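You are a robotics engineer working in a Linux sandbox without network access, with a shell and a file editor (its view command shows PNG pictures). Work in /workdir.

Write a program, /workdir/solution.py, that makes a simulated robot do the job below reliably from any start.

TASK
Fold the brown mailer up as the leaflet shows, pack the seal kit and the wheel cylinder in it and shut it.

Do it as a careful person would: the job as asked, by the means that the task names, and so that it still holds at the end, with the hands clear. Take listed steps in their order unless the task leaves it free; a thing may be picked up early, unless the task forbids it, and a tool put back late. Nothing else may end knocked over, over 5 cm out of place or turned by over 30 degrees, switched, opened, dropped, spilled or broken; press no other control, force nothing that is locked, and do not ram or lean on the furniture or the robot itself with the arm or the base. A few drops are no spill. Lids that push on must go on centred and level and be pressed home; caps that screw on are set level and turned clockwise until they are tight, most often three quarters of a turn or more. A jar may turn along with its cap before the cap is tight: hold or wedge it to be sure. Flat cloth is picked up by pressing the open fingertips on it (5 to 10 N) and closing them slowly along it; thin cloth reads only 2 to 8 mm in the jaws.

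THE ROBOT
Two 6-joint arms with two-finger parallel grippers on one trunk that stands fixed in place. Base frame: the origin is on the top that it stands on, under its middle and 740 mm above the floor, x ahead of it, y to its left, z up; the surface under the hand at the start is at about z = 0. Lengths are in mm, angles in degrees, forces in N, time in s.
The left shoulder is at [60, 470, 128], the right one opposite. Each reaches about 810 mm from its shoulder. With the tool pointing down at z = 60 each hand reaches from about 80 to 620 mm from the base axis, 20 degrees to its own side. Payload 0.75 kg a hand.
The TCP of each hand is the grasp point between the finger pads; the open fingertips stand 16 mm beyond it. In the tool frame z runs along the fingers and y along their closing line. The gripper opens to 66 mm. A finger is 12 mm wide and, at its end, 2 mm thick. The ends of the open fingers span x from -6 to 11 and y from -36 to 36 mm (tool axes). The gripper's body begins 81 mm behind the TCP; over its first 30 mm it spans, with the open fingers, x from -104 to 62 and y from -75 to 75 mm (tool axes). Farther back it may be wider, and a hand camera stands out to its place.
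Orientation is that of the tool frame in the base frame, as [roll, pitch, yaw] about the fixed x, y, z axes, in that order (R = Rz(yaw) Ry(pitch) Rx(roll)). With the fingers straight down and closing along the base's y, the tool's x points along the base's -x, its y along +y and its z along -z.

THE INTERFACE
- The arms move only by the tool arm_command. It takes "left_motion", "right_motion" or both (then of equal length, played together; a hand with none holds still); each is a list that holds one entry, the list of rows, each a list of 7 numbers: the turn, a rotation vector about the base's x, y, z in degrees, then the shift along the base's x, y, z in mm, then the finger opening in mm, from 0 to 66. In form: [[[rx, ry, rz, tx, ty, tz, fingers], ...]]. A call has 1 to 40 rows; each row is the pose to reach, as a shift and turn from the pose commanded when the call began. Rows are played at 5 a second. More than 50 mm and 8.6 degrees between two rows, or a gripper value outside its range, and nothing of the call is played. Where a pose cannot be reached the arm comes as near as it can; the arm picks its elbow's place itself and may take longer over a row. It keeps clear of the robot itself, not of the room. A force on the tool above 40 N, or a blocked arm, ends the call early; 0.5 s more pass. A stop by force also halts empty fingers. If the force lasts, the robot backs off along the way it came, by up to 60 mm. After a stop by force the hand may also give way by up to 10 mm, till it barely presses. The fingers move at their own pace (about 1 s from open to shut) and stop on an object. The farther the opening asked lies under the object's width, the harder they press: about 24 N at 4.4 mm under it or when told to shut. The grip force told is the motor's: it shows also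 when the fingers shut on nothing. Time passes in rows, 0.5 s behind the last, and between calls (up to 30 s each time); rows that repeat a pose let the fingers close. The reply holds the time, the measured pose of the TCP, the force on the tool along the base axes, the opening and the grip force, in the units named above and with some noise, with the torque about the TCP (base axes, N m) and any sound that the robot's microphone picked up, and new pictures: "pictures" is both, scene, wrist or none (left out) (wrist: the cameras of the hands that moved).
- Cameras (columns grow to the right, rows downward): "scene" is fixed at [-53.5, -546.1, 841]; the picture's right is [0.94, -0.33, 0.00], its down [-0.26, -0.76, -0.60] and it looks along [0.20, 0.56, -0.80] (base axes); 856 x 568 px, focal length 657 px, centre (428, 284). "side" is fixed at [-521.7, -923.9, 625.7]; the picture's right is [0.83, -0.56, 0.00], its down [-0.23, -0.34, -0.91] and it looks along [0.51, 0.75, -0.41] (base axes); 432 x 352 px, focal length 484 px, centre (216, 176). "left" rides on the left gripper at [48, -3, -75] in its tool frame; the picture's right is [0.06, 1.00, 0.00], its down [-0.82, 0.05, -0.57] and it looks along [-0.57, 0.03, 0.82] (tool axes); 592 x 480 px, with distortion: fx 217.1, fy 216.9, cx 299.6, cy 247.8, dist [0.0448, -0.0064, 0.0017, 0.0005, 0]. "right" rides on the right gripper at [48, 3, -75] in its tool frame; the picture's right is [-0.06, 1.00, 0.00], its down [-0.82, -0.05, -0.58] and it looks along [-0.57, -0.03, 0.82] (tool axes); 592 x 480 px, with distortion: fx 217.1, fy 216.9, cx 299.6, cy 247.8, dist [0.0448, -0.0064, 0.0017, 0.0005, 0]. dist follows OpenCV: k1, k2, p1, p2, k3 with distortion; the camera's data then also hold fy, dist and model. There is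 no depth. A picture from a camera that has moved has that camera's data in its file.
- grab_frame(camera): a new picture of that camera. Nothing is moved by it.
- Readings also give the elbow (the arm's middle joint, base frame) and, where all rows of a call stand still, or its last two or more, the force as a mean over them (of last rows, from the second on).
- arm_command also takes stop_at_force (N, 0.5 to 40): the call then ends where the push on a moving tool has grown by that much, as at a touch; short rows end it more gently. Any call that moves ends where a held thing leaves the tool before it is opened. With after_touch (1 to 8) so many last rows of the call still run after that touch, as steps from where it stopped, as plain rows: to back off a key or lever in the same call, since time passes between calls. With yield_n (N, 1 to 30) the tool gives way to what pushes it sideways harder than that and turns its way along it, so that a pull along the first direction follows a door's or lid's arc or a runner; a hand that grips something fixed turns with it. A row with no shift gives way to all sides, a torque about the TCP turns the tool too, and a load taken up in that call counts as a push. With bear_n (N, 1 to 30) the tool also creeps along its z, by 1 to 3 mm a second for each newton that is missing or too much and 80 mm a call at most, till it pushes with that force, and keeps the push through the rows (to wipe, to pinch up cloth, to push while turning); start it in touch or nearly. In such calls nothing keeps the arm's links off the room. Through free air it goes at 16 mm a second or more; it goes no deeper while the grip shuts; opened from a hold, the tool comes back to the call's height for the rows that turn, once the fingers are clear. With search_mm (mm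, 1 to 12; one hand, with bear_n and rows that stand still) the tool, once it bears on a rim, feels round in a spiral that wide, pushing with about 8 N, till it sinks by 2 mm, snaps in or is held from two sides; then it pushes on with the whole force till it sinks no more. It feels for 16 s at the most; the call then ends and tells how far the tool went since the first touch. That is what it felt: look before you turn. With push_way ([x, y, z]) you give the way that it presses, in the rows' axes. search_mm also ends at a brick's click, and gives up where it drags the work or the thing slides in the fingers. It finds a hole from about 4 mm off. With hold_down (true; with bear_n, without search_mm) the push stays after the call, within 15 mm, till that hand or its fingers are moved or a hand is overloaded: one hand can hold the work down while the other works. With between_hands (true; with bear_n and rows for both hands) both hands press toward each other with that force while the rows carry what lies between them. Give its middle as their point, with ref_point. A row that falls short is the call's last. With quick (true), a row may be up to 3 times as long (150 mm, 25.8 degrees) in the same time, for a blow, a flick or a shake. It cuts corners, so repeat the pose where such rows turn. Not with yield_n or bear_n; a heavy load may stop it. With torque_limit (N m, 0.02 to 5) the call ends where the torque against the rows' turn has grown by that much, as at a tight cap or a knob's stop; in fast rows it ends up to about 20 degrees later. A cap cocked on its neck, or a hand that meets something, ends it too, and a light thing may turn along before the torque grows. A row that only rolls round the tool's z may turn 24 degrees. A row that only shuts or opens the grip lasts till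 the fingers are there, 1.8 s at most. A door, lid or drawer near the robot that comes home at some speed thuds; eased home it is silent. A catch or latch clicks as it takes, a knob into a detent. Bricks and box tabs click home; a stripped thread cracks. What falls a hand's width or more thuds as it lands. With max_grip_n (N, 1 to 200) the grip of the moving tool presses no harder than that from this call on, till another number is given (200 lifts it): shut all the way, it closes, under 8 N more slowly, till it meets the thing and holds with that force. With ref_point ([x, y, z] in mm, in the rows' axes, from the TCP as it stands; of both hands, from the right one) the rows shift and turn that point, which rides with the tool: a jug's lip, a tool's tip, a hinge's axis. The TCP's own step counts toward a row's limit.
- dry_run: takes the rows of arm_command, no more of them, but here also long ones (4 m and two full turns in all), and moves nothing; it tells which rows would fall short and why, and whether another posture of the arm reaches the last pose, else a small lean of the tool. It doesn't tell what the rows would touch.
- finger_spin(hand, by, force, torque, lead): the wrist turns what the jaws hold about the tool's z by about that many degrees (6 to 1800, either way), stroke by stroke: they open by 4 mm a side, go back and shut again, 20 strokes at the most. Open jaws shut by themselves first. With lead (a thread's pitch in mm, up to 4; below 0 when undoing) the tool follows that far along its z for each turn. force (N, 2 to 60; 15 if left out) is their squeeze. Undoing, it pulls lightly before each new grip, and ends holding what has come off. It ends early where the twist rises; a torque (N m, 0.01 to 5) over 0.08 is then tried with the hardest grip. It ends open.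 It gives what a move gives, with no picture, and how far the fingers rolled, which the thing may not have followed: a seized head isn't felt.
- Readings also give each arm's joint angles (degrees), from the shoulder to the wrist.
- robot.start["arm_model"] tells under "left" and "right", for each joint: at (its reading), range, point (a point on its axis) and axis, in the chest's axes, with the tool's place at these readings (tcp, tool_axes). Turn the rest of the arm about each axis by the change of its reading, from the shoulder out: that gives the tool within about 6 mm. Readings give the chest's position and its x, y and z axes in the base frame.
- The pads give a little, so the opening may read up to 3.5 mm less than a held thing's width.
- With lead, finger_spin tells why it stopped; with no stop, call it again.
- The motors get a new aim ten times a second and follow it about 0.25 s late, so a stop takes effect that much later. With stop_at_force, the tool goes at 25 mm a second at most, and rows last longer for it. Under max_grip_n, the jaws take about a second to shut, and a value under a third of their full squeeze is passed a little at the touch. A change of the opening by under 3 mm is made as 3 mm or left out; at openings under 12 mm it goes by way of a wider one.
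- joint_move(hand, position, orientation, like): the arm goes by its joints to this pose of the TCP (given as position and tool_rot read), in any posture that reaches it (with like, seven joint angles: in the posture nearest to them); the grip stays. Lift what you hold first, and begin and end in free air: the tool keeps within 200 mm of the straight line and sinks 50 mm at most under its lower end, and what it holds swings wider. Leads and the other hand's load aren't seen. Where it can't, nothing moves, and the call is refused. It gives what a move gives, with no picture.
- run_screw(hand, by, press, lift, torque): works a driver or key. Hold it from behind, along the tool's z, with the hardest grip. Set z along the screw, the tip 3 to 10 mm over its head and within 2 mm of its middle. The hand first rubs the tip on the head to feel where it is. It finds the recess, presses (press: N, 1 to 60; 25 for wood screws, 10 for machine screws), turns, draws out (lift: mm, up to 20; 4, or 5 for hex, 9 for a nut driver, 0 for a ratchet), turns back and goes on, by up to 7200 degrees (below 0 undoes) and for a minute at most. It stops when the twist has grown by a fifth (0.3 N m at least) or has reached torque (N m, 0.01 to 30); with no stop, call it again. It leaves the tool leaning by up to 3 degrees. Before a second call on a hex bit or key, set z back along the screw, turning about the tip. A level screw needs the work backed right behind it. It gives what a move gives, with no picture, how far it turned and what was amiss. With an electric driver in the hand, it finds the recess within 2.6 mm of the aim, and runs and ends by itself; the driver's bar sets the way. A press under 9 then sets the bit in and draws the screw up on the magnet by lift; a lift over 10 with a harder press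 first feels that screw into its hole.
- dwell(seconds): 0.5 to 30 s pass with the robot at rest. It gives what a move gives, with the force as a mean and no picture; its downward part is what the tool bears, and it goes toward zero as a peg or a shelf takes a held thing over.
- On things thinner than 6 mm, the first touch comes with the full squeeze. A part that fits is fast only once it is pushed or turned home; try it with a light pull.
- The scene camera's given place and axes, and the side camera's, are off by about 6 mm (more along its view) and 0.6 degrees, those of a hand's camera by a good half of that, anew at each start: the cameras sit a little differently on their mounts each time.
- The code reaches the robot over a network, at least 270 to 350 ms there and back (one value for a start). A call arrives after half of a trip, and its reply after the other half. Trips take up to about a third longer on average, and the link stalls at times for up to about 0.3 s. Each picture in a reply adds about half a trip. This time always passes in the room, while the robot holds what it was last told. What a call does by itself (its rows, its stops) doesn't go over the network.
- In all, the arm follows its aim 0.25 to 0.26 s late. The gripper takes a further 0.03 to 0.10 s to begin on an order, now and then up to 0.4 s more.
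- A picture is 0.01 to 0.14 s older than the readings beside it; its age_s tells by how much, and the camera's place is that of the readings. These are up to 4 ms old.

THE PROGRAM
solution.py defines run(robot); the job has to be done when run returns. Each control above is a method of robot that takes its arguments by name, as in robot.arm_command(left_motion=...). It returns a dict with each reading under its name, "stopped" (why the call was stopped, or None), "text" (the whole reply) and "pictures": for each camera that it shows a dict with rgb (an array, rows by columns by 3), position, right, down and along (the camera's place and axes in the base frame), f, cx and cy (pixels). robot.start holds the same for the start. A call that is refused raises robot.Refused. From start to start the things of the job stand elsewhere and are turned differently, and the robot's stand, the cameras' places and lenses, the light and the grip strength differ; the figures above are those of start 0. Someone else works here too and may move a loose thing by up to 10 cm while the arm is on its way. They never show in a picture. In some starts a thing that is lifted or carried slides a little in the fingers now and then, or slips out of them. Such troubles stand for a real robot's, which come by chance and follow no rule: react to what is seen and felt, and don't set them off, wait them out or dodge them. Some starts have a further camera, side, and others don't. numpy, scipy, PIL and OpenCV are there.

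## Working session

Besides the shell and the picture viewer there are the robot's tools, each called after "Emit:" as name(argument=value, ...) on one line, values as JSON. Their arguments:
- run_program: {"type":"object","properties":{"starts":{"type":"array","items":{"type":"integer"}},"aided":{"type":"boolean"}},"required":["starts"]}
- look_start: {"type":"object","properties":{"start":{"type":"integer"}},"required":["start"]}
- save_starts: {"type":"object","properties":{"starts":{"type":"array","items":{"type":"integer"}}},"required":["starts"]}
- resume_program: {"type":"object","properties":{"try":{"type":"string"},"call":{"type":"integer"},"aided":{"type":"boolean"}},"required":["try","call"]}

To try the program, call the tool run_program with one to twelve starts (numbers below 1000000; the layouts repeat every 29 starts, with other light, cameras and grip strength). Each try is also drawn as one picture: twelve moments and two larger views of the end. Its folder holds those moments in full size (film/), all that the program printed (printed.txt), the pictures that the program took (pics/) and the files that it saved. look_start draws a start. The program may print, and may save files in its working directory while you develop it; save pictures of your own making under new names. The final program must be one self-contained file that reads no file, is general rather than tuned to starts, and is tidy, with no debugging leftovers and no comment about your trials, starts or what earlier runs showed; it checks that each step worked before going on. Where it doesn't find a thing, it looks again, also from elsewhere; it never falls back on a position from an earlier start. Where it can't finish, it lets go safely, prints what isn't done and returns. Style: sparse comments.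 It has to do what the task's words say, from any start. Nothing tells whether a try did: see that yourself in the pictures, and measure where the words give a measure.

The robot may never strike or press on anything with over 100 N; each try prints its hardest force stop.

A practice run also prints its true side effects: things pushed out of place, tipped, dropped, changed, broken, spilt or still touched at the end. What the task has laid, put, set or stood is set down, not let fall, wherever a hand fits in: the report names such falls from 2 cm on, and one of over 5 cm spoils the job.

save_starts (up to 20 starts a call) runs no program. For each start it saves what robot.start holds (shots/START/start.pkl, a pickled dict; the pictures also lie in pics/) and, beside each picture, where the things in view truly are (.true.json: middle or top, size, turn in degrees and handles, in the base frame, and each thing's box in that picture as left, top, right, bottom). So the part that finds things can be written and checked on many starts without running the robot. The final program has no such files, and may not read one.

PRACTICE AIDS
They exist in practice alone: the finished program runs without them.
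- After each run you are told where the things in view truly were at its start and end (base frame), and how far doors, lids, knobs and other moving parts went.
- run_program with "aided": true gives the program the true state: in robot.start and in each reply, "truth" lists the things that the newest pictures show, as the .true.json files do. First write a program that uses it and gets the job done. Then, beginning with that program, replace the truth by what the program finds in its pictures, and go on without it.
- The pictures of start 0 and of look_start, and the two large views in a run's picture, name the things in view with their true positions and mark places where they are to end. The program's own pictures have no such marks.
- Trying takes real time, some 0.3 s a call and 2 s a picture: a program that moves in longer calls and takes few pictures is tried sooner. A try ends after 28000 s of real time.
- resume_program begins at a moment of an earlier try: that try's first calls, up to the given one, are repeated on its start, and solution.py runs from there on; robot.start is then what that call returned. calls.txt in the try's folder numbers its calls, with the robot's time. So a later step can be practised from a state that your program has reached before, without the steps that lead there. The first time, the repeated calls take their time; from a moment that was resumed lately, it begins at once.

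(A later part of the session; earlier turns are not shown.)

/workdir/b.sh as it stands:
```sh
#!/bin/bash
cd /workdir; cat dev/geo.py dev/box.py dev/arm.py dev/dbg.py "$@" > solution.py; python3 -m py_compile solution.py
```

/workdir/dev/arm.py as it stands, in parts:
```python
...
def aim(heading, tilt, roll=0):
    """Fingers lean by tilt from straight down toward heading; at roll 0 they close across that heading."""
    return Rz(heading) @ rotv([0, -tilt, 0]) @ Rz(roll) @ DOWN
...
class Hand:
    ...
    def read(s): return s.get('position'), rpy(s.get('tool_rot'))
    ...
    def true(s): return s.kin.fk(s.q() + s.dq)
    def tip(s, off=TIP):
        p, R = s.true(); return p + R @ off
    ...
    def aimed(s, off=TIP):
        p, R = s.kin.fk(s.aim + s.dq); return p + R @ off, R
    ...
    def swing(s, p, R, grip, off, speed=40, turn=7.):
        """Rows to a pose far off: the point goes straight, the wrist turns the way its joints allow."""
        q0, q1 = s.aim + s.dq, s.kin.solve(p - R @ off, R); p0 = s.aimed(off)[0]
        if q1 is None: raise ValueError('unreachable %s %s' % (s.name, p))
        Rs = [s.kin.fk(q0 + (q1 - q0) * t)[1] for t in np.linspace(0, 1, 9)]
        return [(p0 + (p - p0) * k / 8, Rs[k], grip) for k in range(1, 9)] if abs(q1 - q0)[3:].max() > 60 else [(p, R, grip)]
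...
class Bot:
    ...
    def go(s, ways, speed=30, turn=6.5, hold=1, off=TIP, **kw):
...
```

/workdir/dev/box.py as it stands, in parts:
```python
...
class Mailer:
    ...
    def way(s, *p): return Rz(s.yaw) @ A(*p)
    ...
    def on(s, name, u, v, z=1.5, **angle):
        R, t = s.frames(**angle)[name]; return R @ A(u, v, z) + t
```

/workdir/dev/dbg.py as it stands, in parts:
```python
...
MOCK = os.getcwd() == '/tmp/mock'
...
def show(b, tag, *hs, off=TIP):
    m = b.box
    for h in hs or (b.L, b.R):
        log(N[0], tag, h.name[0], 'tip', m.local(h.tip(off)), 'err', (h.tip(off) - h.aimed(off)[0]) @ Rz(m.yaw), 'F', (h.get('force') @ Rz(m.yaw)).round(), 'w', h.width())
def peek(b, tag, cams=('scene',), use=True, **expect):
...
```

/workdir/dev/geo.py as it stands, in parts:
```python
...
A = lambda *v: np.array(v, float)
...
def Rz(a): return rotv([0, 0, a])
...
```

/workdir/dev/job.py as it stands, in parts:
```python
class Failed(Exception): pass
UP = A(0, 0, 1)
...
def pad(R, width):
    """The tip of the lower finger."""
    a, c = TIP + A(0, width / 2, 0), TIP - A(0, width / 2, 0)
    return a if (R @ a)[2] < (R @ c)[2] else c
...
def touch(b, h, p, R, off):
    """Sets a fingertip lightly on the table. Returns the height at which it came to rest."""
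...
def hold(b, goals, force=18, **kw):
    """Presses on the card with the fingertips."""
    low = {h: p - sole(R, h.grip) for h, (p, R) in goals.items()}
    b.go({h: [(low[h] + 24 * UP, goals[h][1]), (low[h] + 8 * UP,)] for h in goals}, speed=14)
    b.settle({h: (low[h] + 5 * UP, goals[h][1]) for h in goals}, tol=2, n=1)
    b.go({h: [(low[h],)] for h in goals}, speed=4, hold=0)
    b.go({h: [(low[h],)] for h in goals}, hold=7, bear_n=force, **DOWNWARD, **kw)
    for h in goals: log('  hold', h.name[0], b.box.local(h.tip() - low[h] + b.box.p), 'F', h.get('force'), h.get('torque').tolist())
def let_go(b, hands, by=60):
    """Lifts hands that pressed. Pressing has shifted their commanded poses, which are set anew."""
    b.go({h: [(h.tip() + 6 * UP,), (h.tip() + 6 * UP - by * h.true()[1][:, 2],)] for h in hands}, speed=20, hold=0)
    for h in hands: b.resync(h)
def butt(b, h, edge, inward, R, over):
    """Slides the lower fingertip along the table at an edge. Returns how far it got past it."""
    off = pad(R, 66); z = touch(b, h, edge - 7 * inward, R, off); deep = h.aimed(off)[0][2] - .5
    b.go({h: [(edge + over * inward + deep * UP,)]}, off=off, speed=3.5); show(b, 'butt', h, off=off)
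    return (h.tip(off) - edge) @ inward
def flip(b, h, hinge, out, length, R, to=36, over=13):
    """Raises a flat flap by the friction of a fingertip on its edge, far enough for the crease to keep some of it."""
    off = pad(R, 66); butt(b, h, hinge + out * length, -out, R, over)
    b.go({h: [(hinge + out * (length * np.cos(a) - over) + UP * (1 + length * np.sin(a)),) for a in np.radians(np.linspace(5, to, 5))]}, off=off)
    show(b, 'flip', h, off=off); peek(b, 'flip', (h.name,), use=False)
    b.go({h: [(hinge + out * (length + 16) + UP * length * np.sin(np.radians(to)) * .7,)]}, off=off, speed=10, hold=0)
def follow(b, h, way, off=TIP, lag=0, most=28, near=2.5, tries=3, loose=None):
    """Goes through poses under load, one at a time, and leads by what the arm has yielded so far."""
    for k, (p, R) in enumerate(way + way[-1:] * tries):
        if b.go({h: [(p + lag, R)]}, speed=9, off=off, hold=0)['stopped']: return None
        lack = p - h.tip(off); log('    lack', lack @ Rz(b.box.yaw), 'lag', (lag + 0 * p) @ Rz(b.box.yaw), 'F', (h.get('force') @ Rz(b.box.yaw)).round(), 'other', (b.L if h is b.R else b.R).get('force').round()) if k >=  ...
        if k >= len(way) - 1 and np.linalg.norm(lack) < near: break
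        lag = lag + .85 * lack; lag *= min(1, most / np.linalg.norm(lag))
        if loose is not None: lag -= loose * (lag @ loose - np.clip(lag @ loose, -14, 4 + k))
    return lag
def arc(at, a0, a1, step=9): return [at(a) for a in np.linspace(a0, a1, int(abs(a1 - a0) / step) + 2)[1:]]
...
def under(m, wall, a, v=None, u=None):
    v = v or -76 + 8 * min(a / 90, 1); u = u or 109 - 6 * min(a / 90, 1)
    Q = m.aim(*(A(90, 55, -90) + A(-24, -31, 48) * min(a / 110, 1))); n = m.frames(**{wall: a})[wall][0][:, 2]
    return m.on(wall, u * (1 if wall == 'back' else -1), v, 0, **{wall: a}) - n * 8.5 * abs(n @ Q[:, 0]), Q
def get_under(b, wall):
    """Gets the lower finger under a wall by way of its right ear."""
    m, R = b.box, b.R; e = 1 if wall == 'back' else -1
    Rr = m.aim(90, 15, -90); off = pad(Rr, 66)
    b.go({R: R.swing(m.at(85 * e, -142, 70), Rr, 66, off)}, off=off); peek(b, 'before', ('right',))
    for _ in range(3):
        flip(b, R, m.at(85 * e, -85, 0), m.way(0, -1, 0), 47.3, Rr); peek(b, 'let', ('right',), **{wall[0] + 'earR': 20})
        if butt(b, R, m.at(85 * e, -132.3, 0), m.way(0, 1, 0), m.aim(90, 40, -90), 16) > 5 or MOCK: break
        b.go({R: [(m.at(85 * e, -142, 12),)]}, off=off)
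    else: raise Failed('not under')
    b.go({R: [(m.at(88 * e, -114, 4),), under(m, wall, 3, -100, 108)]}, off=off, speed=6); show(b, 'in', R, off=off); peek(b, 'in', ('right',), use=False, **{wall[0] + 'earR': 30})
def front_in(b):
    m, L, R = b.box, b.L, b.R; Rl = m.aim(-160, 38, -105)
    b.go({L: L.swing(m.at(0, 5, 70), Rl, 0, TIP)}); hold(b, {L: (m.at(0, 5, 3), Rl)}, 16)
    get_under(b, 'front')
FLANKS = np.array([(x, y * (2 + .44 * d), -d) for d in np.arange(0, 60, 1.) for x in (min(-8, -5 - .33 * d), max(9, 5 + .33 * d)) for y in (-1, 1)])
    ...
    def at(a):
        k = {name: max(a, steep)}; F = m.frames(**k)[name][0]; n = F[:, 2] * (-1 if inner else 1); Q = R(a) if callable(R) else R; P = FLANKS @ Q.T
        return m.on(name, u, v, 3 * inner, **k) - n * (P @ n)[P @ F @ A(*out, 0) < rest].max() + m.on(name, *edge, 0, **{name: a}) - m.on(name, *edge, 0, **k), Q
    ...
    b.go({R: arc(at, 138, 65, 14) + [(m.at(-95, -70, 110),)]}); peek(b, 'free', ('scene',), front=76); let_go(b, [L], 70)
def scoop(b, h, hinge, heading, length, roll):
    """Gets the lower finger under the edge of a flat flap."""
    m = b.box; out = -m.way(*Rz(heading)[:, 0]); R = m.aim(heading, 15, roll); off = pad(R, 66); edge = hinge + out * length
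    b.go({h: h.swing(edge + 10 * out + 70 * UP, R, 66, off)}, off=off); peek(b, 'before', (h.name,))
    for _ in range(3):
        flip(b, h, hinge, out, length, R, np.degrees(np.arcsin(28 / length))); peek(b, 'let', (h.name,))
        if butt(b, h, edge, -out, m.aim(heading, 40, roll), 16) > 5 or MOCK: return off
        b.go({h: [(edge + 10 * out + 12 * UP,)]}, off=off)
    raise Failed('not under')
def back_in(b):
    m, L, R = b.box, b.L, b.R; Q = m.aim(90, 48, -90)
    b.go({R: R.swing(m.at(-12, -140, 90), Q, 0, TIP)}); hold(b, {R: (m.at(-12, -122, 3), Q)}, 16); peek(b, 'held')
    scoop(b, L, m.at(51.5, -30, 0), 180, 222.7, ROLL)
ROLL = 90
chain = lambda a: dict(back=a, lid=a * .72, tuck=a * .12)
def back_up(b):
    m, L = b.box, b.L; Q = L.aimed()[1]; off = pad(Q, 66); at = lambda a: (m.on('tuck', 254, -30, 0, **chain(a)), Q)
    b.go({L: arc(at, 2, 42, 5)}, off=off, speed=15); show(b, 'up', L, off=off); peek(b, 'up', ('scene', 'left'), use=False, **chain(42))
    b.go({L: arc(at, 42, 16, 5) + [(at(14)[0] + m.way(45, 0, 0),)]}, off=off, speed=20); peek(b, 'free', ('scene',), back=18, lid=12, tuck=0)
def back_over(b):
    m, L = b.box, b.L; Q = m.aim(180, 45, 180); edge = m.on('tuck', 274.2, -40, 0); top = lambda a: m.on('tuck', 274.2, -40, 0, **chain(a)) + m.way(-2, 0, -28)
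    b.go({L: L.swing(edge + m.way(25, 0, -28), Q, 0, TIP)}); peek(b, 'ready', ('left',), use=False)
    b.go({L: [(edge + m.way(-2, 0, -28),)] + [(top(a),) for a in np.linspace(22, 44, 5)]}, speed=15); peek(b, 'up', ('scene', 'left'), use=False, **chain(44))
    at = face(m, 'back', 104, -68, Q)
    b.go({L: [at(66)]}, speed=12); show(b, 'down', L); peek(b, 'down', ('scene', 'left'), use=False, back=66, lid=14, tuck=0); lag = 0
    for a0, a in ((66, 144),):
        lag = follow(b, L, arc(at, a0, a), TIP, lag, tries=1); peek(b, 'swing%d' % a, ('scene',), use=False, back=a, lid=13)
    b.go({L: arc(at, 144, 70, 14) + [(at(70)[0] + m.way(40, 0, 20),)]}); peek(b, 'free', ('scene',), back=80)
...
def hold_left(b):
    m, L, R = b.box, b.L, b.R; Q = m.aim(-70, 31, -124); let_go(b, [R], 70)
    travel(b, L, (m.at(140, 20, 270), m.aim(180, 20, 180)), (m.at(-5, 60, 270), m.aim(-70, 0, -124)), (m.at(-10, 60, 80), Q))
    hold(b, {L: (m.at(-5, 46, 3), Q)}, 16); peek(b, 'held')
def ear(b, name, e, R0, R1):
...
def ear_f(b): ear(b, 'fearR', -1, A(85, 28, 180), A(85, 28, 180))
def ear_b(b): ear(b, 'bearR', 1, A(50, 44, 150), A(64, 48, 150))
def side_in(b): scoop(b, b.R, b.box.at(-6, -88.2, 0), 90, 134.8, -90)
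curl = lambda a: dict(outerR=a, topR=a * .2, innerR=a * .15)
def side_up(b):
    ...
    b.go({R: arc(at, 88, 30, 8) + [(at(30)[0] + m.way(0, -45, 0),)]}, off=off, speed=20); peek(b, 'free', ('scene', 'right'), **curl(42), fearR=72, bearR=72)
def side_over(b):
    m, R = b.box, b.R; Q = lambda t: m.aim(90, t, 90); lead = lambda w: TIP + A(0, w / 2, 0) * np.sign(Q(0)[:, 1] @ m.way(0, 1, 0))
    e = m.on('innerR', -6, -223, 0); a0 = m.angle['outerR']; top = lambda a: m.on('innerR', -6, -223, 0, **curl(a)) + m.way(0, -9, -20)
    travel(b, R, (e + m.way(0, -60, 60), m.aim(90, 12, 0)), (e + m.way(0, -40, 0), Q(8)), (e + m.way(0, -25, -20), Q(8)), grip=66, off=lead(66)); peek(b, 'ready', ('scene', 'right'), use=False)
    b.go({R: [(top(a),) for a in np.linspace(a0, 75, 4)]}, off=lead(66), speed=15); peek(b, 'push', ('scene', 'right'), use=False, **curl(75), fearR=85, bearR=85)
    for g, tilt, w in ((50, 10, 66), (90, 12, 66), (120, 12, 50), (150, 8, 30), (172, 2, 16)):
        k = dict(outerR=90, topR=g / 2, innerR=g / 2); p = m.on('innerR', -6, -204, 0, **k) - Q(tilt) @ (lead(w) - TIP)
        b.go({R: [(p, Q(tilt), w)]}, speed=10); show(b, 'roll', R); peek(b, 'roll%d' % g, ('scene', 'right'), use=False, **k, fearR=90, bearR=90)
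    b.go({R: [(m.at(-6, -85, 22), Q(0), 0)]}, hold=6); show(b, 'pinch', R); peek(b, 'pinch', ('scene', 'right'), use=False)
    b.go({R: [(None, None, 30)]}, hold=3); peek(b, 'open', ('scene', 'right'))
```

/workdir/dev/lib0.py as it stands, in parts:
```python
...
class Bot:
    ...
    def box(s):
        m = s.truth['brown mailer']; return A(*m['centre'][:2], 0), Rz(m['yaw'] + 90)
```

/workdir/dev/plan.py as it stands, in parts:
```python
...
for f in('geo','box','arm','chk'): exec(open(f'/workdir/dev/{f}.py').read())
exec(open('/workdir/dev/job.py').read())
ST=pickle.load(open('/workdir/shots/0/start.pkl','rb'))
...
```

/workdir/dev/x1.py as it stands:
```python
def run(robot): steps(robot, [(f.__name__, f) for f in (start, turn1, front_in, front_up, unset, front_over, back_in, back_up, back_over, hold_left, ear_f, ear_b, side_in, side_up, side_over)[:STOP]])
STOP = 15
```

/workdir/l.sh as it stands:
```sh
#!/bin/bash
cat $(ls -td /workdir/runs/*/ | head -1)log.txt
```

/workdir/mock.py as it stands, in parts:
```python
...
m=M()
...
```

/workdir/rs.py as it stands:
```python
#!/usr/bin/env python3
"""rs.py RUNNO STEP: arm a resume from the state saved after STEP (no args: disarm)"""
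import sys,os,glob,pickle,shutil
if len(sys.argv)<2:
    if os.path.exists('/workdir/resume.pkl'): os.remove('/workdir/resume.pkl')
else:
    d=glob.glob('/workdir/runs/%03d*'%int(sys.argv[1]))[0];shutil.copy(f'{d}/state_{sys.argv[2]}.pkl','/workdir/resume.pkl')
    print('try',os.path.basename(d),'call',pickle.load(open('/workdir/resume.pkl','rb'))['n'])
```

```bash
cd /workdir && python3 - <<'E'
s=open('dev/job.py').read()
s=s.replace("Rl = m.aim(-160, 38, -105)","Rl = m.aim(-158, 35, -125)").replace("m.at(0, 5, 70)","m.at(8, 10, 70)").replace("m.at(0, 5, 3)","m.at(8, 10, 3)")
s=s.replace("Q = m.aim(90, 48, -90)","Q = m.aim(90, 45, 0)").replace("A(50, 44, 150), A(64, 48, 150)","A(92, 35, -4), A(58, 50, -4)")
s=s.replace("""Q = m.aim(-70, 31, -124); let_go(b, [R], 70)""","Q = m.aim(-70, 31, -124)").replace("""hold(b, {L: (m.at(-5, 46, 3), Q)}, 16); peek""","""hold(b, {L: (m.at(-5, 46, 3), Q)}, 16); let_go(b, [R], 70); peek""")
s=s.replace("b.go({h: [(h.tip() + 6 * UP,), (h.tip() + 6 * UP - by * h.true()[1][:, 2],)]","b.go({h: [(h.tip() + 25 * UP,), (h.tip() + 25 * UP - (by - 25) * h.true()[1][:, 2],)]")
open('dev/job.py','w').write(s)
E
./rs.py; ./b.sh dev/job.py dev/x1.py && OWN=1 ./mock.py 0 | tr '\n' ';'
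```

```text
start ;pressed lbox:9(finger/back) rbox:5(finger/outerR);moved lbox:9(finger/back) rbox:5(finger/outerR);shifted ;before lbox:10(finger/back);flip lbox:10(finger/back);let lbox:10(finger/back);in lbox:10(finger/back) rbox:8(finger/fearR);swing rlow:2(rail/table) lbox:10(finger/back) rbox:1(finger/front);free rfix:11(tip/polefoot) lbox:10(finger/back);unset-14 lbox:10(finger/back) rbox:10(finger/fearR);back lbox:10(finger/back);free lbox:10(finger/back);swing rfix:18(finger/polefoot) lbox:8(finger/front) rbox:6(finger/front);free rfix:25(rail/polefoot) lbox:10(finger/back);held rbox:5(finger/outerR);before rbox:5(finger/outerR);flip rbox:5(finger/outerR);let rbox:5(finger/outerR);up lbox:7(finger/tuck) rbox:5(finger/outerR);free rbox:5(finger/outerR);ready lroom:11(block/leaflet) rbox:5(finger/outerR);up lbox:4(finger/tuck) rbox:5(finger/outerR);down lbox:6(cam/wingR) rbox:5(finger/outerR);swing144 hh:12(rail/rail) rbox:2(finger/wingR);free hh:17(rail/rail) rbox:5(finger/outerR);held lbox:11(finger/outerL);ready lbox:11(finger/outerL);over lbox:11(finger/outerL) rbox:2(finger/fearR);free lbox:11(finger/outerL);ready lbox:11(finger/outerL);over lbox:11(finger/outerL) rbox:2(finger/fearR);free lbox:11(finger/outerL);before lbox:11(finger/outerL);flip lbox:11(finger/outerL);let lbox:11(finger/outerL);up lbox:11(finger/outerL);free lbox:11(finger/outerL);ready rway:2(tip/innerR) lbox:11(finger/outerL) rbox:11(finger/innerR);push lbox:11(finger/outerL) rbox:-0(finger/innerR);roll50 lbox:11(finger/outerL) rbox:5(finger/innerR);roll90 lbox:11(finger/outerL) rbox:5(cam/wingR);roll120 lbox:11(finger/outerL) rbox:6(cam/wingR);roll150 lbox:11(finger/outerL) rbox:2(finger/outerR);roll172 hh:23(rail/rail) lbox:11(finger/outerL) rbox:2(finger/innerR);pinch hh:23(rail/rail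) lbox:11(finger/outerL) rbox:-6(finger/innerR);open lbox:11(finger/outerL) rbox:6(finger/innerR);mock ok;left [  7. -23.  62. -49.  36. -68.] [103.  23. 142.  69. 107. 135.] maxstep [ 3.  5.  9.  9.  8. 12.];right [  44.    4.   48.    2.   23. -161.] [ 81.  50. 115.  81.  85. 119.] maxstep [ 3.  6.  7. 10.  6. 10.];
```

```bash
cd /workdir && sed -i 's/m.at(-12, -122, 3)/m.at(-10, -130, 3)/; s/m.at(-12, -140, 90)/m.at(-10, -145, 90)/' dev/job.py && ./b.sh dev/job.py dev/x1.py
```

```text
(no output)
```

Emit:
run_program(starts=[0], aided=true)

```text
start 0: the program ran to its end; ended at 279 s after 173 calls; force stops 1, the hardest at 40 N; side effects: parcel is still touched; picture: runs/040_start0/film.png
truly, at the start (base frame, mm): brown mailer middle [159.0, 145.0, 2.0], turned -79.0 degrees; seal kit middle [77.0, -302.0, 20.0], turned 164.0 degrees; brown mailer inside top [163.0, 146.0, 3.0], turned -79.0 degrees; wheel cylinder middle [104.0, -210.0, 25.0], turned 164.0 degrees; brown mailer right lid wing middle [341.0, 77.0, 2.0], turned to 0.0 degrees (shut 90.0, open 0.0); brown mailer right back ear middle [260.0, 55.0, 2.0], turned to 0.0 degrees (shut 90.0, open 0.0); brown mailer lid middle [322.0, 176.0, 2.0], turned to -0.0 degrees (shut 90.0, open 0.0); brown mailer tuck flap middle [399.0, 191.0, 2.0], turned to -0.0 degrees (shut 90.0, open 0.0); brown mailer back wall middle [241.0, 161.0, 2.0], turned to -0.0 degrees (shut 90.0, open 0.0); blue shorts middle [345.0, -374.0, 33.0], its own corners (two of the hem, then the upper outer ends) [[337.0, -426.0, 1.0], [454.0, -421.0, 1.0], [468.0, -313.0, 3.0], [319.0, -286.0, 3.0]], the middle of its top edge [424.0, -358.0, 1.0], 18% lying open; box leaflet middle [577.0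, 127.0, 133.0], turned -96.0 degrees; brown mailer right outer wall middle [182.0, 26.0, 2.0], turned to -0.0 degrees (shut 90.0, open 0.0); brown mailer right wall top middle [188.0, -9.0, 2.0], turned to -0.0 degrees (shut 90.0, open 0.0); brown mailer right inner wall middle [195.0, -43.0, 2.0], turned to -0.0 degrees (shut 90.0, open 0.0); brown mailer left lid wing middle [303.0, 275.0, 2.0], turned to 0.0 degrees (shut 90.0, open 0.0); brown mailer left back ear middle [220.0, 266.0, 2.0], turned to 0.0 degrees (shut 90.0, open 0.0)
truly, at the end (base frame, mm): brown mailer middle [126.0, 125.0, 2.0], turned -51.0 degrees; seal kit middle [77.0, -302.0, 20.0], turned 164.0 degrees; brown mailer inside top [129.0, 127.0, 3.0], turned -51.0 degrees; wheel cylinder middle [104.0, -210.0, 25.0], turned 164.0 degrees; brown mailer left outer wall middle [50.0, 219.0, 2.0], turned to 0.0 degrees (shut 90.0, open 0.0); brown mailer right back ear middle [256.0, 91.0, 12.0], turned to 1.2 degrees (shut 90.0, open 0.0); brown mailer front wall middle [73.0, 82.0, 29.0], turned to 58.8 degrees (shut 90.0, open 0.0); brown mailer left front ear middle [6.0, 166.0, 28.0], turned to -1.1 degrees (shut 90.0, open 0.0); brown mailer right inner wall middle [246.0, -25.0, 2.0], turned to -0.0 degrees (shut 90.0, open 0.0); brown mailer back wall middle [190.0, 176.0, 12.0], turned to 18.5 degrees (shut 90.0, open 0.0); brown mailer right wall top middle [224.0, 2.0, 2.0], turned to 0.9 degrees (shut 90.0, open 0.0); brown mailer left back ear middle [122.0, 259.0, 11.0], turned to 0.1 degrees (shut 90.0, open 0.0); brown mailer right lid wing middle [269.0, 111.0, 71.0], turned to -5.9 degrees (shut 90.0, open 0.0); brown mailer left wall top middle [28.0, 247.0, 2.0], turned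 to 0.0 degrees (shut 90.0, open 0.0); brown mailer right outer wall middle [201.0, 30.0, 2.0], turned to -0.0 degrees (shut 90.0, open 0.0); brown mailer lid middle [205.0, 188.0, 71.0], turned to 85.7 degrees (shut 90.0, open 0.0)
truly, parts that move: brown mailer right lid wing turns from 90 (shut) to 0 (open) degrees: 0 at the start, -18.4 to 0.2 on the way, -5.9 at the end; brown mailer right back ear turns from 90 (shut) to 0 (open) degrees: 0 at the start, 0 to 1.3 on the way, 1.2 at the end; brown mailer lid turns from 90 (shut) to 0 (open) degrees: -0 at the start, -0.2 to 143.3 on the way, 85.7 at the end; brown mailer tuck flap turns from 90 (shut) to 0 (open) degrees: -0 at the start, -8.2 to 4.3 on the way, -0.9 at the end; brown mailer back wall turns from 90 (shut) to 0 (open) degrees: -0 at the start, -0 to 52.3 on the way, 18.5 at the end; brown mailer right outer wall turns from 90 (shut) to 0 (open) degrees: -0 at the start, -0.5 to 0.2 on the way, -0 at the end; brown mailer right wall top turns from 90 (shut) to 0 (open) degrees: -0 at the start, -0 to 1.3 on the way, 0.9 at the end; brown mailer right inner wall turns from 90 (shut) to 0 (open) degrees: -0 at the start, -0 to -0 on the way, -0 at the end
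```

```bash
cd /workdir && ./l.sh | grep -v 'touch\|lack' | cut -c1-170 | sed -n '/== front_over/,$p'
```

```text
== front_over
69 >> right hand out of reach, approached as far as the arm can: row 11 (row 11: the arm would meet the robot's body; short by 6.0 mm and 0.0 degrees)
69 ready r tip [-127.8  -60.4   23. ] err [-10.4  -8.4   5.5] F [1. 2. 6.] w 0.0
83 swing t 120.5 ([135.0, 132.0, 2.0], 35.0, 0) front=136 fearL=-2
85 free t 123.9 ([136.0, 132.0, 2.0], 35.0, 0) front=73 fearR=5
== back_in
  hold r [ 3.8  3.6 -1.4] F [-2.8 -6.7 18.4] [0.03, 0.28, 0.31]
93 held t 142.2 ([137.0, 138.0, 2.0], 36.0, 0) front=72 fearR=5
95 before t 150.2 ([137.0, 138.0, 2.0], 36.0, 0) front=72 fearR=5
101 butt l tip [270.5 -29.5   0.5] err [9.3 0.5 4. ] F [15. -9. -4.] w 65.9
102 flip l tip [260.3 -31.7  31.9] err [ 0.8 -1.7  2.9] F [ 1. -1. -9.] w 65.9
103 flip t 163.0 ([134.0, 135.0, 2.0], 37.0, 0) front=72 fearR=5
105 let t 165.2 ([134.0, 135.0, 2.0], 37.0, 0) front=72 fearR=5
110 butt l tip [270.8 -33.1   1.2] err [8.9 0.8 4. ] F [17. -7. -2.] w 65.9
== back_up
111 up l tip [139.6 -27.1 178.9] err [-0.4  2.9  2.4] F [ 2. -1. -6.] w 65.9
113 up t 179.4 ([126.0, 126.0, 2.0], 39.0, 0) front=72 lid=13 fearR=5
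115 free t 184.4 ([126.0, 126.0, 2.0], 39.0, 0) front=72 lid=13 fearR=5
== back_over
117 ready t 189.2 ([126.0, 126.0, 2.0], 39.0, 0) front=72 lid=13 fearR=5
120 up t 195.0 ([126.0, 126.0, 2.0], 39.0, 0) front=72 back=17 lid=66 tuck=4 fearR=5
121 down l tip [ 81.2 -67.2  47.8] err [-0.7  0.8  2.4] F [2. 2. 7.] w 0.0
123 down t 199.4 ([126.0, 126.0, 2.0], 39.0, 0) front=72 back=3 lid=126 fearR=5
134 swing144 t 211.9 ([125.0, 126.0, 2.0], 39.0, 0) front=50 back=52 lid=143 tuck=-8 wingL=-18 fearR=5 wingR=-18
136 free t 215.1 ([126.0, 126.0, 2.0], 39.0, 0) front=57 back=18 lid=86 wingL=-6 fearR=5 wingR=-6
== hold_left
  hold l [-1.2 -1.4  1. ] F [-3.3  6.8 19.9] [0.1, -0.14, 0.22]
146 held t 237.7 ([126.0, 126.0, 2.0], 39.0, 0) front=57 back=18 fearR=6 wingR=-6
== ear_f
151 ready t 248.3 ([126.0, 126.0, 2.0], 39.0, 0) front=57 back=18 lid=86 wingL=-6 fearR=8
166 over t 264.3 ([126.0, 125.0, 2.0], 39.0, 0) front=59 back=18 lid=86 wingL=-6 fearR=142
168 free t 268.2 ([126.0, 125.0, 2.0], 39.0, 0) front=59 back=18 lid=86 fearR=78
== ear_b
170 >> stopped in row 2 (right hand): the force on the tool passed its limit at 40 N (the readings are from after the stop); the commanded pose is now the measured one
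FAILED stop
173 failed t 277.2 ([126.0, 125.0, 2.0], 39.0, 0) front=59 back=18 lid=86 wingR=-6
```

```bash
cd /workdir
python3 - <<'E'
s=open('dev/job.py').read()
a=s.index('def butt(');b=s.index('def follow(')
s=s[:a]+'''def flip(b, h, hinge, out, length, R, to=42, lean=7):
    """Raises a flat flap by the friction of a fingertip on its edge, far enough for the crease to keep some of it."""
    off = pad(R, 66); edge = hinge + out * length; touch(b, h, edge + 7 * out, R, off); deep = h.aimed(off)[0][2] - .5; over = lean
    for _ in range(3):
        b.go({h: [(edge - over * out + deep * UP,)]}, off=off, speed=3.5); lag = (h.tip(off) - h.aimed(off)[0]) @ out; show(b, 'butt', h, off=off)
        if lag > lean - 1.5 or MOCK: break
        over += min(5, lean - lag)
    b.go({h: [(hinge + out * (length * np.cos(a) - over - 6 * np.sin(a)) + UP * (1 + length * np.sin(a)),) for a in np.radians(np.linspace(5, to, 6))]}, off=off)
    show(b, 'flip', h, off=off); peek(b, 'flip', (h.name,), use=False)
    b.go({h: [(hinge + out * (length + 16) + UP * length * np.sin(np.radians(to)) * .7,)]}, off=off, speed=10, hold=0)
def scoop(b, h, name, at, heading, length, roll, tilt=40):
    """Gets the lower finger under the edge of a flat flap; at is a point of the crease nearest to that edge."""
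    m = b.box; R = m.aim(heading, 15, roll); off = pad(R, 66); out = lambda: -m.way(*Rz(heading)[:, 0]); flat = at - length * Rz(heading)[:2, 0]
    b.go({h: h.swing(m.at(*flat, 70) + 10 * out(), R, 66, off)}, off=off); peek(b, 'before', (h.name,))
    for k in range(5):
        flip(b, h, m.at(*at, 0), out(), length, R); peek(b, 'let', (h.name,), **{name: 10})
        if m.on(name, *flat, 0)[2] > 3.5: break
    else: raise Failed('not raised')
    R = m.aim(heading, tilt, roll); edge = m.on(name, *flat, 0) * A(1, 1, 0); touch(b, h, edge + 7 * out(), R, off)
    b.go({h: [(edge - 17 * out() + h.aimed(off)[0][2] * UP,)]}, off=off, speed=4); show(b, 'under', h, off=off)
    return off
'''+s[b:]
a=s.index('def get_under(');b=s.index('def front_in(')
s=s[:a]+s[b:]
s=s.replace("""    get_under(b, 'front')""","""    off = scoop(b, R, 'fearR', A(-85, -85), 90, 47.3, -90)
    b.go({R: [(m.at(-88, -114, 4),), under(m, 'front', 3, -100, 108)]}, off=off, speed=6); peek(b, 'in', ('right',), use=False, fearR=30)""")
a=s.index('def scoop(b, h, hinge');b=s.index('def back_in(')
s=s[:a]+s[b:]
s=s.replace("scoop(b, L, m.at(51.5, -30, 0), 180, 222.7, ROLL)\nROLL = 90","scoop(b, L, 'tuck', A(216.1, -40), 180, 58.1, -90)")
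s=s.replace("chain = lambda a: dict(back=a, lid=a * .72, tuck=a * .12)","chain = lambda a: dict(back=a, lid=a * .2, tuck=10)").replace("m.on('tuck', 254, -30, 0, **chain(a))","m.on('tuck', 254, -40, 0, **chain(a))")
s=s.replace("arc(at, 2, 42, 5)","arc(at, 2, 60, 6)").replace("use=False, **chain(42))","use=False, **chain(60))").replace("arc(at, 42, 16, 5) + [(at(14)[0]","arc(at, 60, 22, 6) + [(at(20)[0]").replace("back=18, lid=12, tuck=0)","back=27, lid=1, tuck=10)")
s=s.replace("np.linspace(22, 44, 5)]}, speed=15); peek(b, 'up', ('scene', 'left'), use=False, **chain(44))","np.linspace(m.angle['back'] + 3, 62, 5)]}, speed=15); peek(b, 'up', ('scene',), use=False, **chain(62))")
s=s.replace("scoop(b, b.R, b.box.at(-6, -88.2, 0), 90, 134.8, -90)","scoop(b, b.R, 'innerR', A(-6, -156.6), 90, 66.4, -90)")
s=s.replace("dict(outerR=a, topR=a * .2, innerR=a * .15)","dict(outerR=a, topR=6 + a * .12, innerR=6 + a * .1)")
open('dev/job.py','w').write(s)
E
./rs.py 40 front_over; ./b.sh dev/job.py dev/x1.py && OWN=1 ./mock.py 0 | sed 's/lbox:1.(finger.outerL)//' | tr '\n' ';'
```

```text
try 040_start0 call 87
held rbox:11(finger/outerR);before rbox:11(finger/outerR);flip rbox:11(finger/outerR);let rbox:11(finger/outerR);up lbox:7(finger/tuck) rbox:11(finger/outerR);free rbox:11(finger/outerR);ready lroom:10(block/leaflet) rbox:11(finger/outerR);up lbox:3(finger/tuck) rbox:11(finger/outerR);down lbox:5(cam/wingR) rbox:11(finger/outerR);swing144 hh:15(rail/rail) rbox:7(finger/bearR);free hh:20(rail/rail) rbox:11(finger/outerR);held ;ready ;over rbox:0(finger/fearR);free ;ready ;over rwp:7(/) rbox:1(finger/fearR);free rwp:11(/);before ;flip ;let ;up ;free ;ready rway:10(tip/innerR);push rbox:1(finger/innerR);roll50 rbox:9(finger/innerR);roll90 rbox:3(cam/wingR);roll120 rbox:3(cam/wingR);roll150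 hh:25(rail/rail) rbox:2(finger/outerR);roll172 hh:21(rail/rail) rbox:2(finger/outerR);pinch hh:21(rail/rail) rbox:-4(finger/innerR);open rbox:4(cam/wingR);mock ok;left [ 14. -20.  87. -50.  36. -76.] [103.  30. 143.  55. 103. 161.] maxstep [ 4.  5.  9.  9.  8. 12.];right [  50.    6.   59.    1.   17. -155.] [ 80.  45. 118.  77.  78. 121.] maxstep [3. 6. 4. 9. 4. 9.];
```

```bash
cd /workdir && python3 - <<'E'
s=open('dev/job.py').read()
a=s.index('def side_over');s=s[:a]+s[a:].replace("-6, -2","-13, -2").replace("m.at(-6, -85","m.at(-13, -85")
open('dev/job.py','w').write(s)
E
./b.sh dev/job.py dev/x1.py
```

```text
(no output)
```

Emit:
resume_program(try="040_start0", call=87, aided=true)

```text
start 0: the program ran to its end; ended at 216 s after 57 calls; force stops 0; side effects: parcel right side is still touched; picture: runs/041_start0/film.png
truly, at the start (base frame, mm): brown mailer middle [159.0, 145.0, 2.0], turned -79.0 degrees; seal kit middle [77.0, -302.0, 20.0], turned 164.0 degrees; brown mailer inside top [163.0, 146.0, 3.0], turned -79.0 degrees; wheel cylinder middle [104.0, -210.0, 25.0], turned 164.0 degrees; brown mailer right lid wing middle [341.0, 77.0, 2.0], turned to 0.0 degrees (shut 90.0, open 0.0); brown mailer right back ear middle [260.0, 55.0, 2.0], turned to 0.0 degrees (shut 90.0, open 0.0); brown mailer lid middle [322.0, 176.0, 2.0], turned to -0.0 degrees (shut 90.0, open 0.0); brown mailer tuck flap middle [399.0, 191.0, 2.0], turned to -0.0 degrees (shut 90.0, open 0.0); brown mailer back wall middle [241.0, 161.0, 2.0], turned to -0.0 degrees (shut 90.0, open 0.0); blue shorts middle [345.0, -374.0, 33.0], its own corners (two of the hem, then the upper outer ends) [[337.0, -426.0, 1.0], [454.0, -421.0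, 1.0], [468.0, -313.0, 3.0], [319.0, -286.0, 3.0]], the middle of its top edge [424.0, -358.0, 1.0], 18% lying open; box leaflet middle [577.0, 127.0, 133.0], turned -96.0 degrees; brown mailer right outer wall middle [182.0, 26.0, 2.0], turned to -0.0 degrees (shut 90.0, open 0.0); brown mailer right wall top middle [188.0, -9.0, 2.0], turned to -0.0 degrees (shut 90.0, open 0.0); brown mailer right inner wall middle [195.0, -43.0, 2.0], turned to -0.0 degrees (shut 90.0, open 0.0); brown mailer left lid wing middle [303.0, 275.0, 2.0], turned to 0.0 degrees (shut 90.0, open 0.0); brown mailer left back ear middle [220.0, 266.0, 2.0], turned to 0.0 degrees (shut 90.0, open 0.0)
truly, at the end (base frame, mm): brown mailer middle [105.0, 98.0, 2.0], turned -50.0 degrees; seal kit middle [77.0, -302.0, 20.0], turned 164.0 degrees; brown mailer inside top [108.0, 101.0, 3.0], turned -50.0 degrees; wheel cylinder middle [104.0, -210.0, 25.0], turned 164.0 degrees; brown mailer right outer wall middle [182.0, 5.0, 1.0], turned to -0.0 degrees (shut 90.0, open 0.0); brown mailer right wall top middle [204.0, -23.0, 2.0], turned to 1.0 degrees (shut 90.0, open 0.0); brown mailer right back ear middle [237.0, 68.0, 2.0], turned to 0.5 degrees (shut 90.0, open 0.0); brown mailer tuck flap middle [294.0, 254.0, 2.0], turned to 0.8 degrees (shut 90.0, open 0.0); brown mailer right inner wall middle [227.0, -50.0, 2.0], turned to -0.0 degrees (shut 90.0, open 0.0); brown mailer right front ear middle [128.0, -22.0, 32.0], turned to 5.4 degrees (shut 90.0, open 0.0); brown mailer lid middle [233.0, 204.0, 2.0], turned to -0.3 degrees (shut 90.0, open 0.0); brown mailer back wall middle [170.0, 152.0, 2.0], turned to 0.2 degrees (shut 90.0, open 0.0); brown mailer right lid wing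 middle [297.0, 126.0, 2.0], turned to 0.2 degrees (shut 90.0, open 0.0); brown mailer front wall middle [57.0, 59.0, 32.0], turned to 72.2 degrees (shut 90.0, open 0.0); brown mailer left lid wing middle [169.0, 282.0, 2.0], turned to 0.1 degrees (shut 90.0, open 0.0); brown mailer left back ear middle [100.0, 234.0, 2.0], turned to 0.1 degrees (shut 90.0, open 0.0)
truly, parts that move: brown mailer right lid wing turns from 90 (shut) to 0 (open) degrees: 0 at the start, 0 to 0.2 on the way, 0.2 at the end; brown mailer right back ear turns from 90 (shut) to 0 (open) degrees: 0 at the start, 0 to 0.5 on the way, 0.5 at the end; brown mailer lid turns from 90 (shut) to 0 (open) degrees: -0 at the start, -0.3 to 8 on the way, -0.3 at the end; brown mailer tuck flap turns from 90 (shut) to 0 (open) degrees: -0 at the start, -0 to 3.6 on the way, 0.8 at the end; brown mailer back wall turns from 90 (shut) to 0 (open) degrees: -0 at the start, -0 to 4.9 on the way, 0.2 at the end; brown mailer right outer wall turns from 90 (shut) to 0 (open) degrees: -0 at the start, -0.5 to 0.4 on the way, -0 at the end; brown mailer right wall top turns from 90 (shut) to 0 (open) degrees: -0 at the start, -0 to 1.3 on the way, 1 at the end; brown mailer right inner wall turns from 90 (shut) to 0 (open) degrees: -0 at the start, -0 to -0 on the way, -0 at the end
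```

```bash
cd /workdir && ./l.sh | grep -v 'touch\|lack' | cut -c1-190 | sed 's/ t [0-9.]* / /'
```

```text
== back_in
  hold r [ 3.3  3.6 -1.4] F [-2.9 -7.4 18.3] [-0.03, 0.27, 0.32]
93 held ([136.0, 138.0, 2.0], 35.0, 0) front=73 fearR=5
95 before ([136.0, 138.0, 2.0], 35.0, 0) front=72 fearR=5
100 butt l tip [273.  -40.9   0.4] err [ 5.8 -0.9  3.9] F [ 11. -11.  -1.] w 65.9
101 flip l tip [260.4 -39.7  44.9] err [12.1  0.3  5.1] F [10. -2. -5.] w 65.9
102 flip ([130.0, 131.0, 2.0], 36.0, 0) front=72 back=5 lid=8 tuck=4 fearR=5
104 let ([130.0, 130.0, 2.0], 36.0, 0) front=72 fearR=5
109 butt l tip [273.3 -40.2   0.2] err [ 6.1 -0.2  3.7] F [11. -9. -0.] w 65.9
110 flip l tip [260.7 -39.   42.4] err [12.5  1.   2.5] F [10. -0. -6.] w 65.9
111 flip ([124.0, 123.0, 2.0], 37.0, 0) front=72 back=5 lid=8 tuck=3 fearR=5
113 let ([124.0, 123.0, 2.0], 37.0, 0) front=72 fearR=5
119 butt l tip [273.1 -41.1   0.5] err [ 5.9 -1.2  4. ] F [ 10. -11.  -5.] w 65.9
120 flip l tip [259.8 -39.   43.7] err [11.5  1.   3.9] F [ 9.  0. -7.] w 65.9
121 flip ([117.0, 115.0, 2.0], 38.0, 0) front=72 back=5 lid=8 tuck=3 fearR=5
123 let ([117.0, 115.0, 2.0], 38.0, 0) front=72 fearR=5
128 butt l tip [273.8 -40.8   0.5] err [ 6.6 -0.8  4. ] F [ 9. -9.  1.] w 65.9
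129 flip l tip [259.3 -40.   41.9] err [11. -0.  2.] F [ 9. -0. -7.] w 65.9
130 flip ([110.0, 106.0, 2.0], 39.0, 0) front=72 back=5 lid=8 tuck=3 fearR=5
132 let ([110.0, 106.0, 2.0], 39.0, 0) front=72 fearR=5
137 butt l tip [273.9 -41.6   0.6] err [ 6.7 -1.6  4. ] F [  9. -12.   0.] w 65.9
138 flip l tip [260.7 -39.8  42.1] err [12.5  0.2  2.3] F [ 9.  2. -7.] w 65.9
139 flip ([105.0, 98.0, 2.0], 40.0, 0) front=72 back=5 lid=8 tuck=3 fearR=5
141 let ([105.0, 98.0, 2.0], 40.0, 0) front=72 fearR=5
FAILED not raised
144 failed ([105.0, 98.0, 2.0], 40.0, 0) front=72 fearR=5
```

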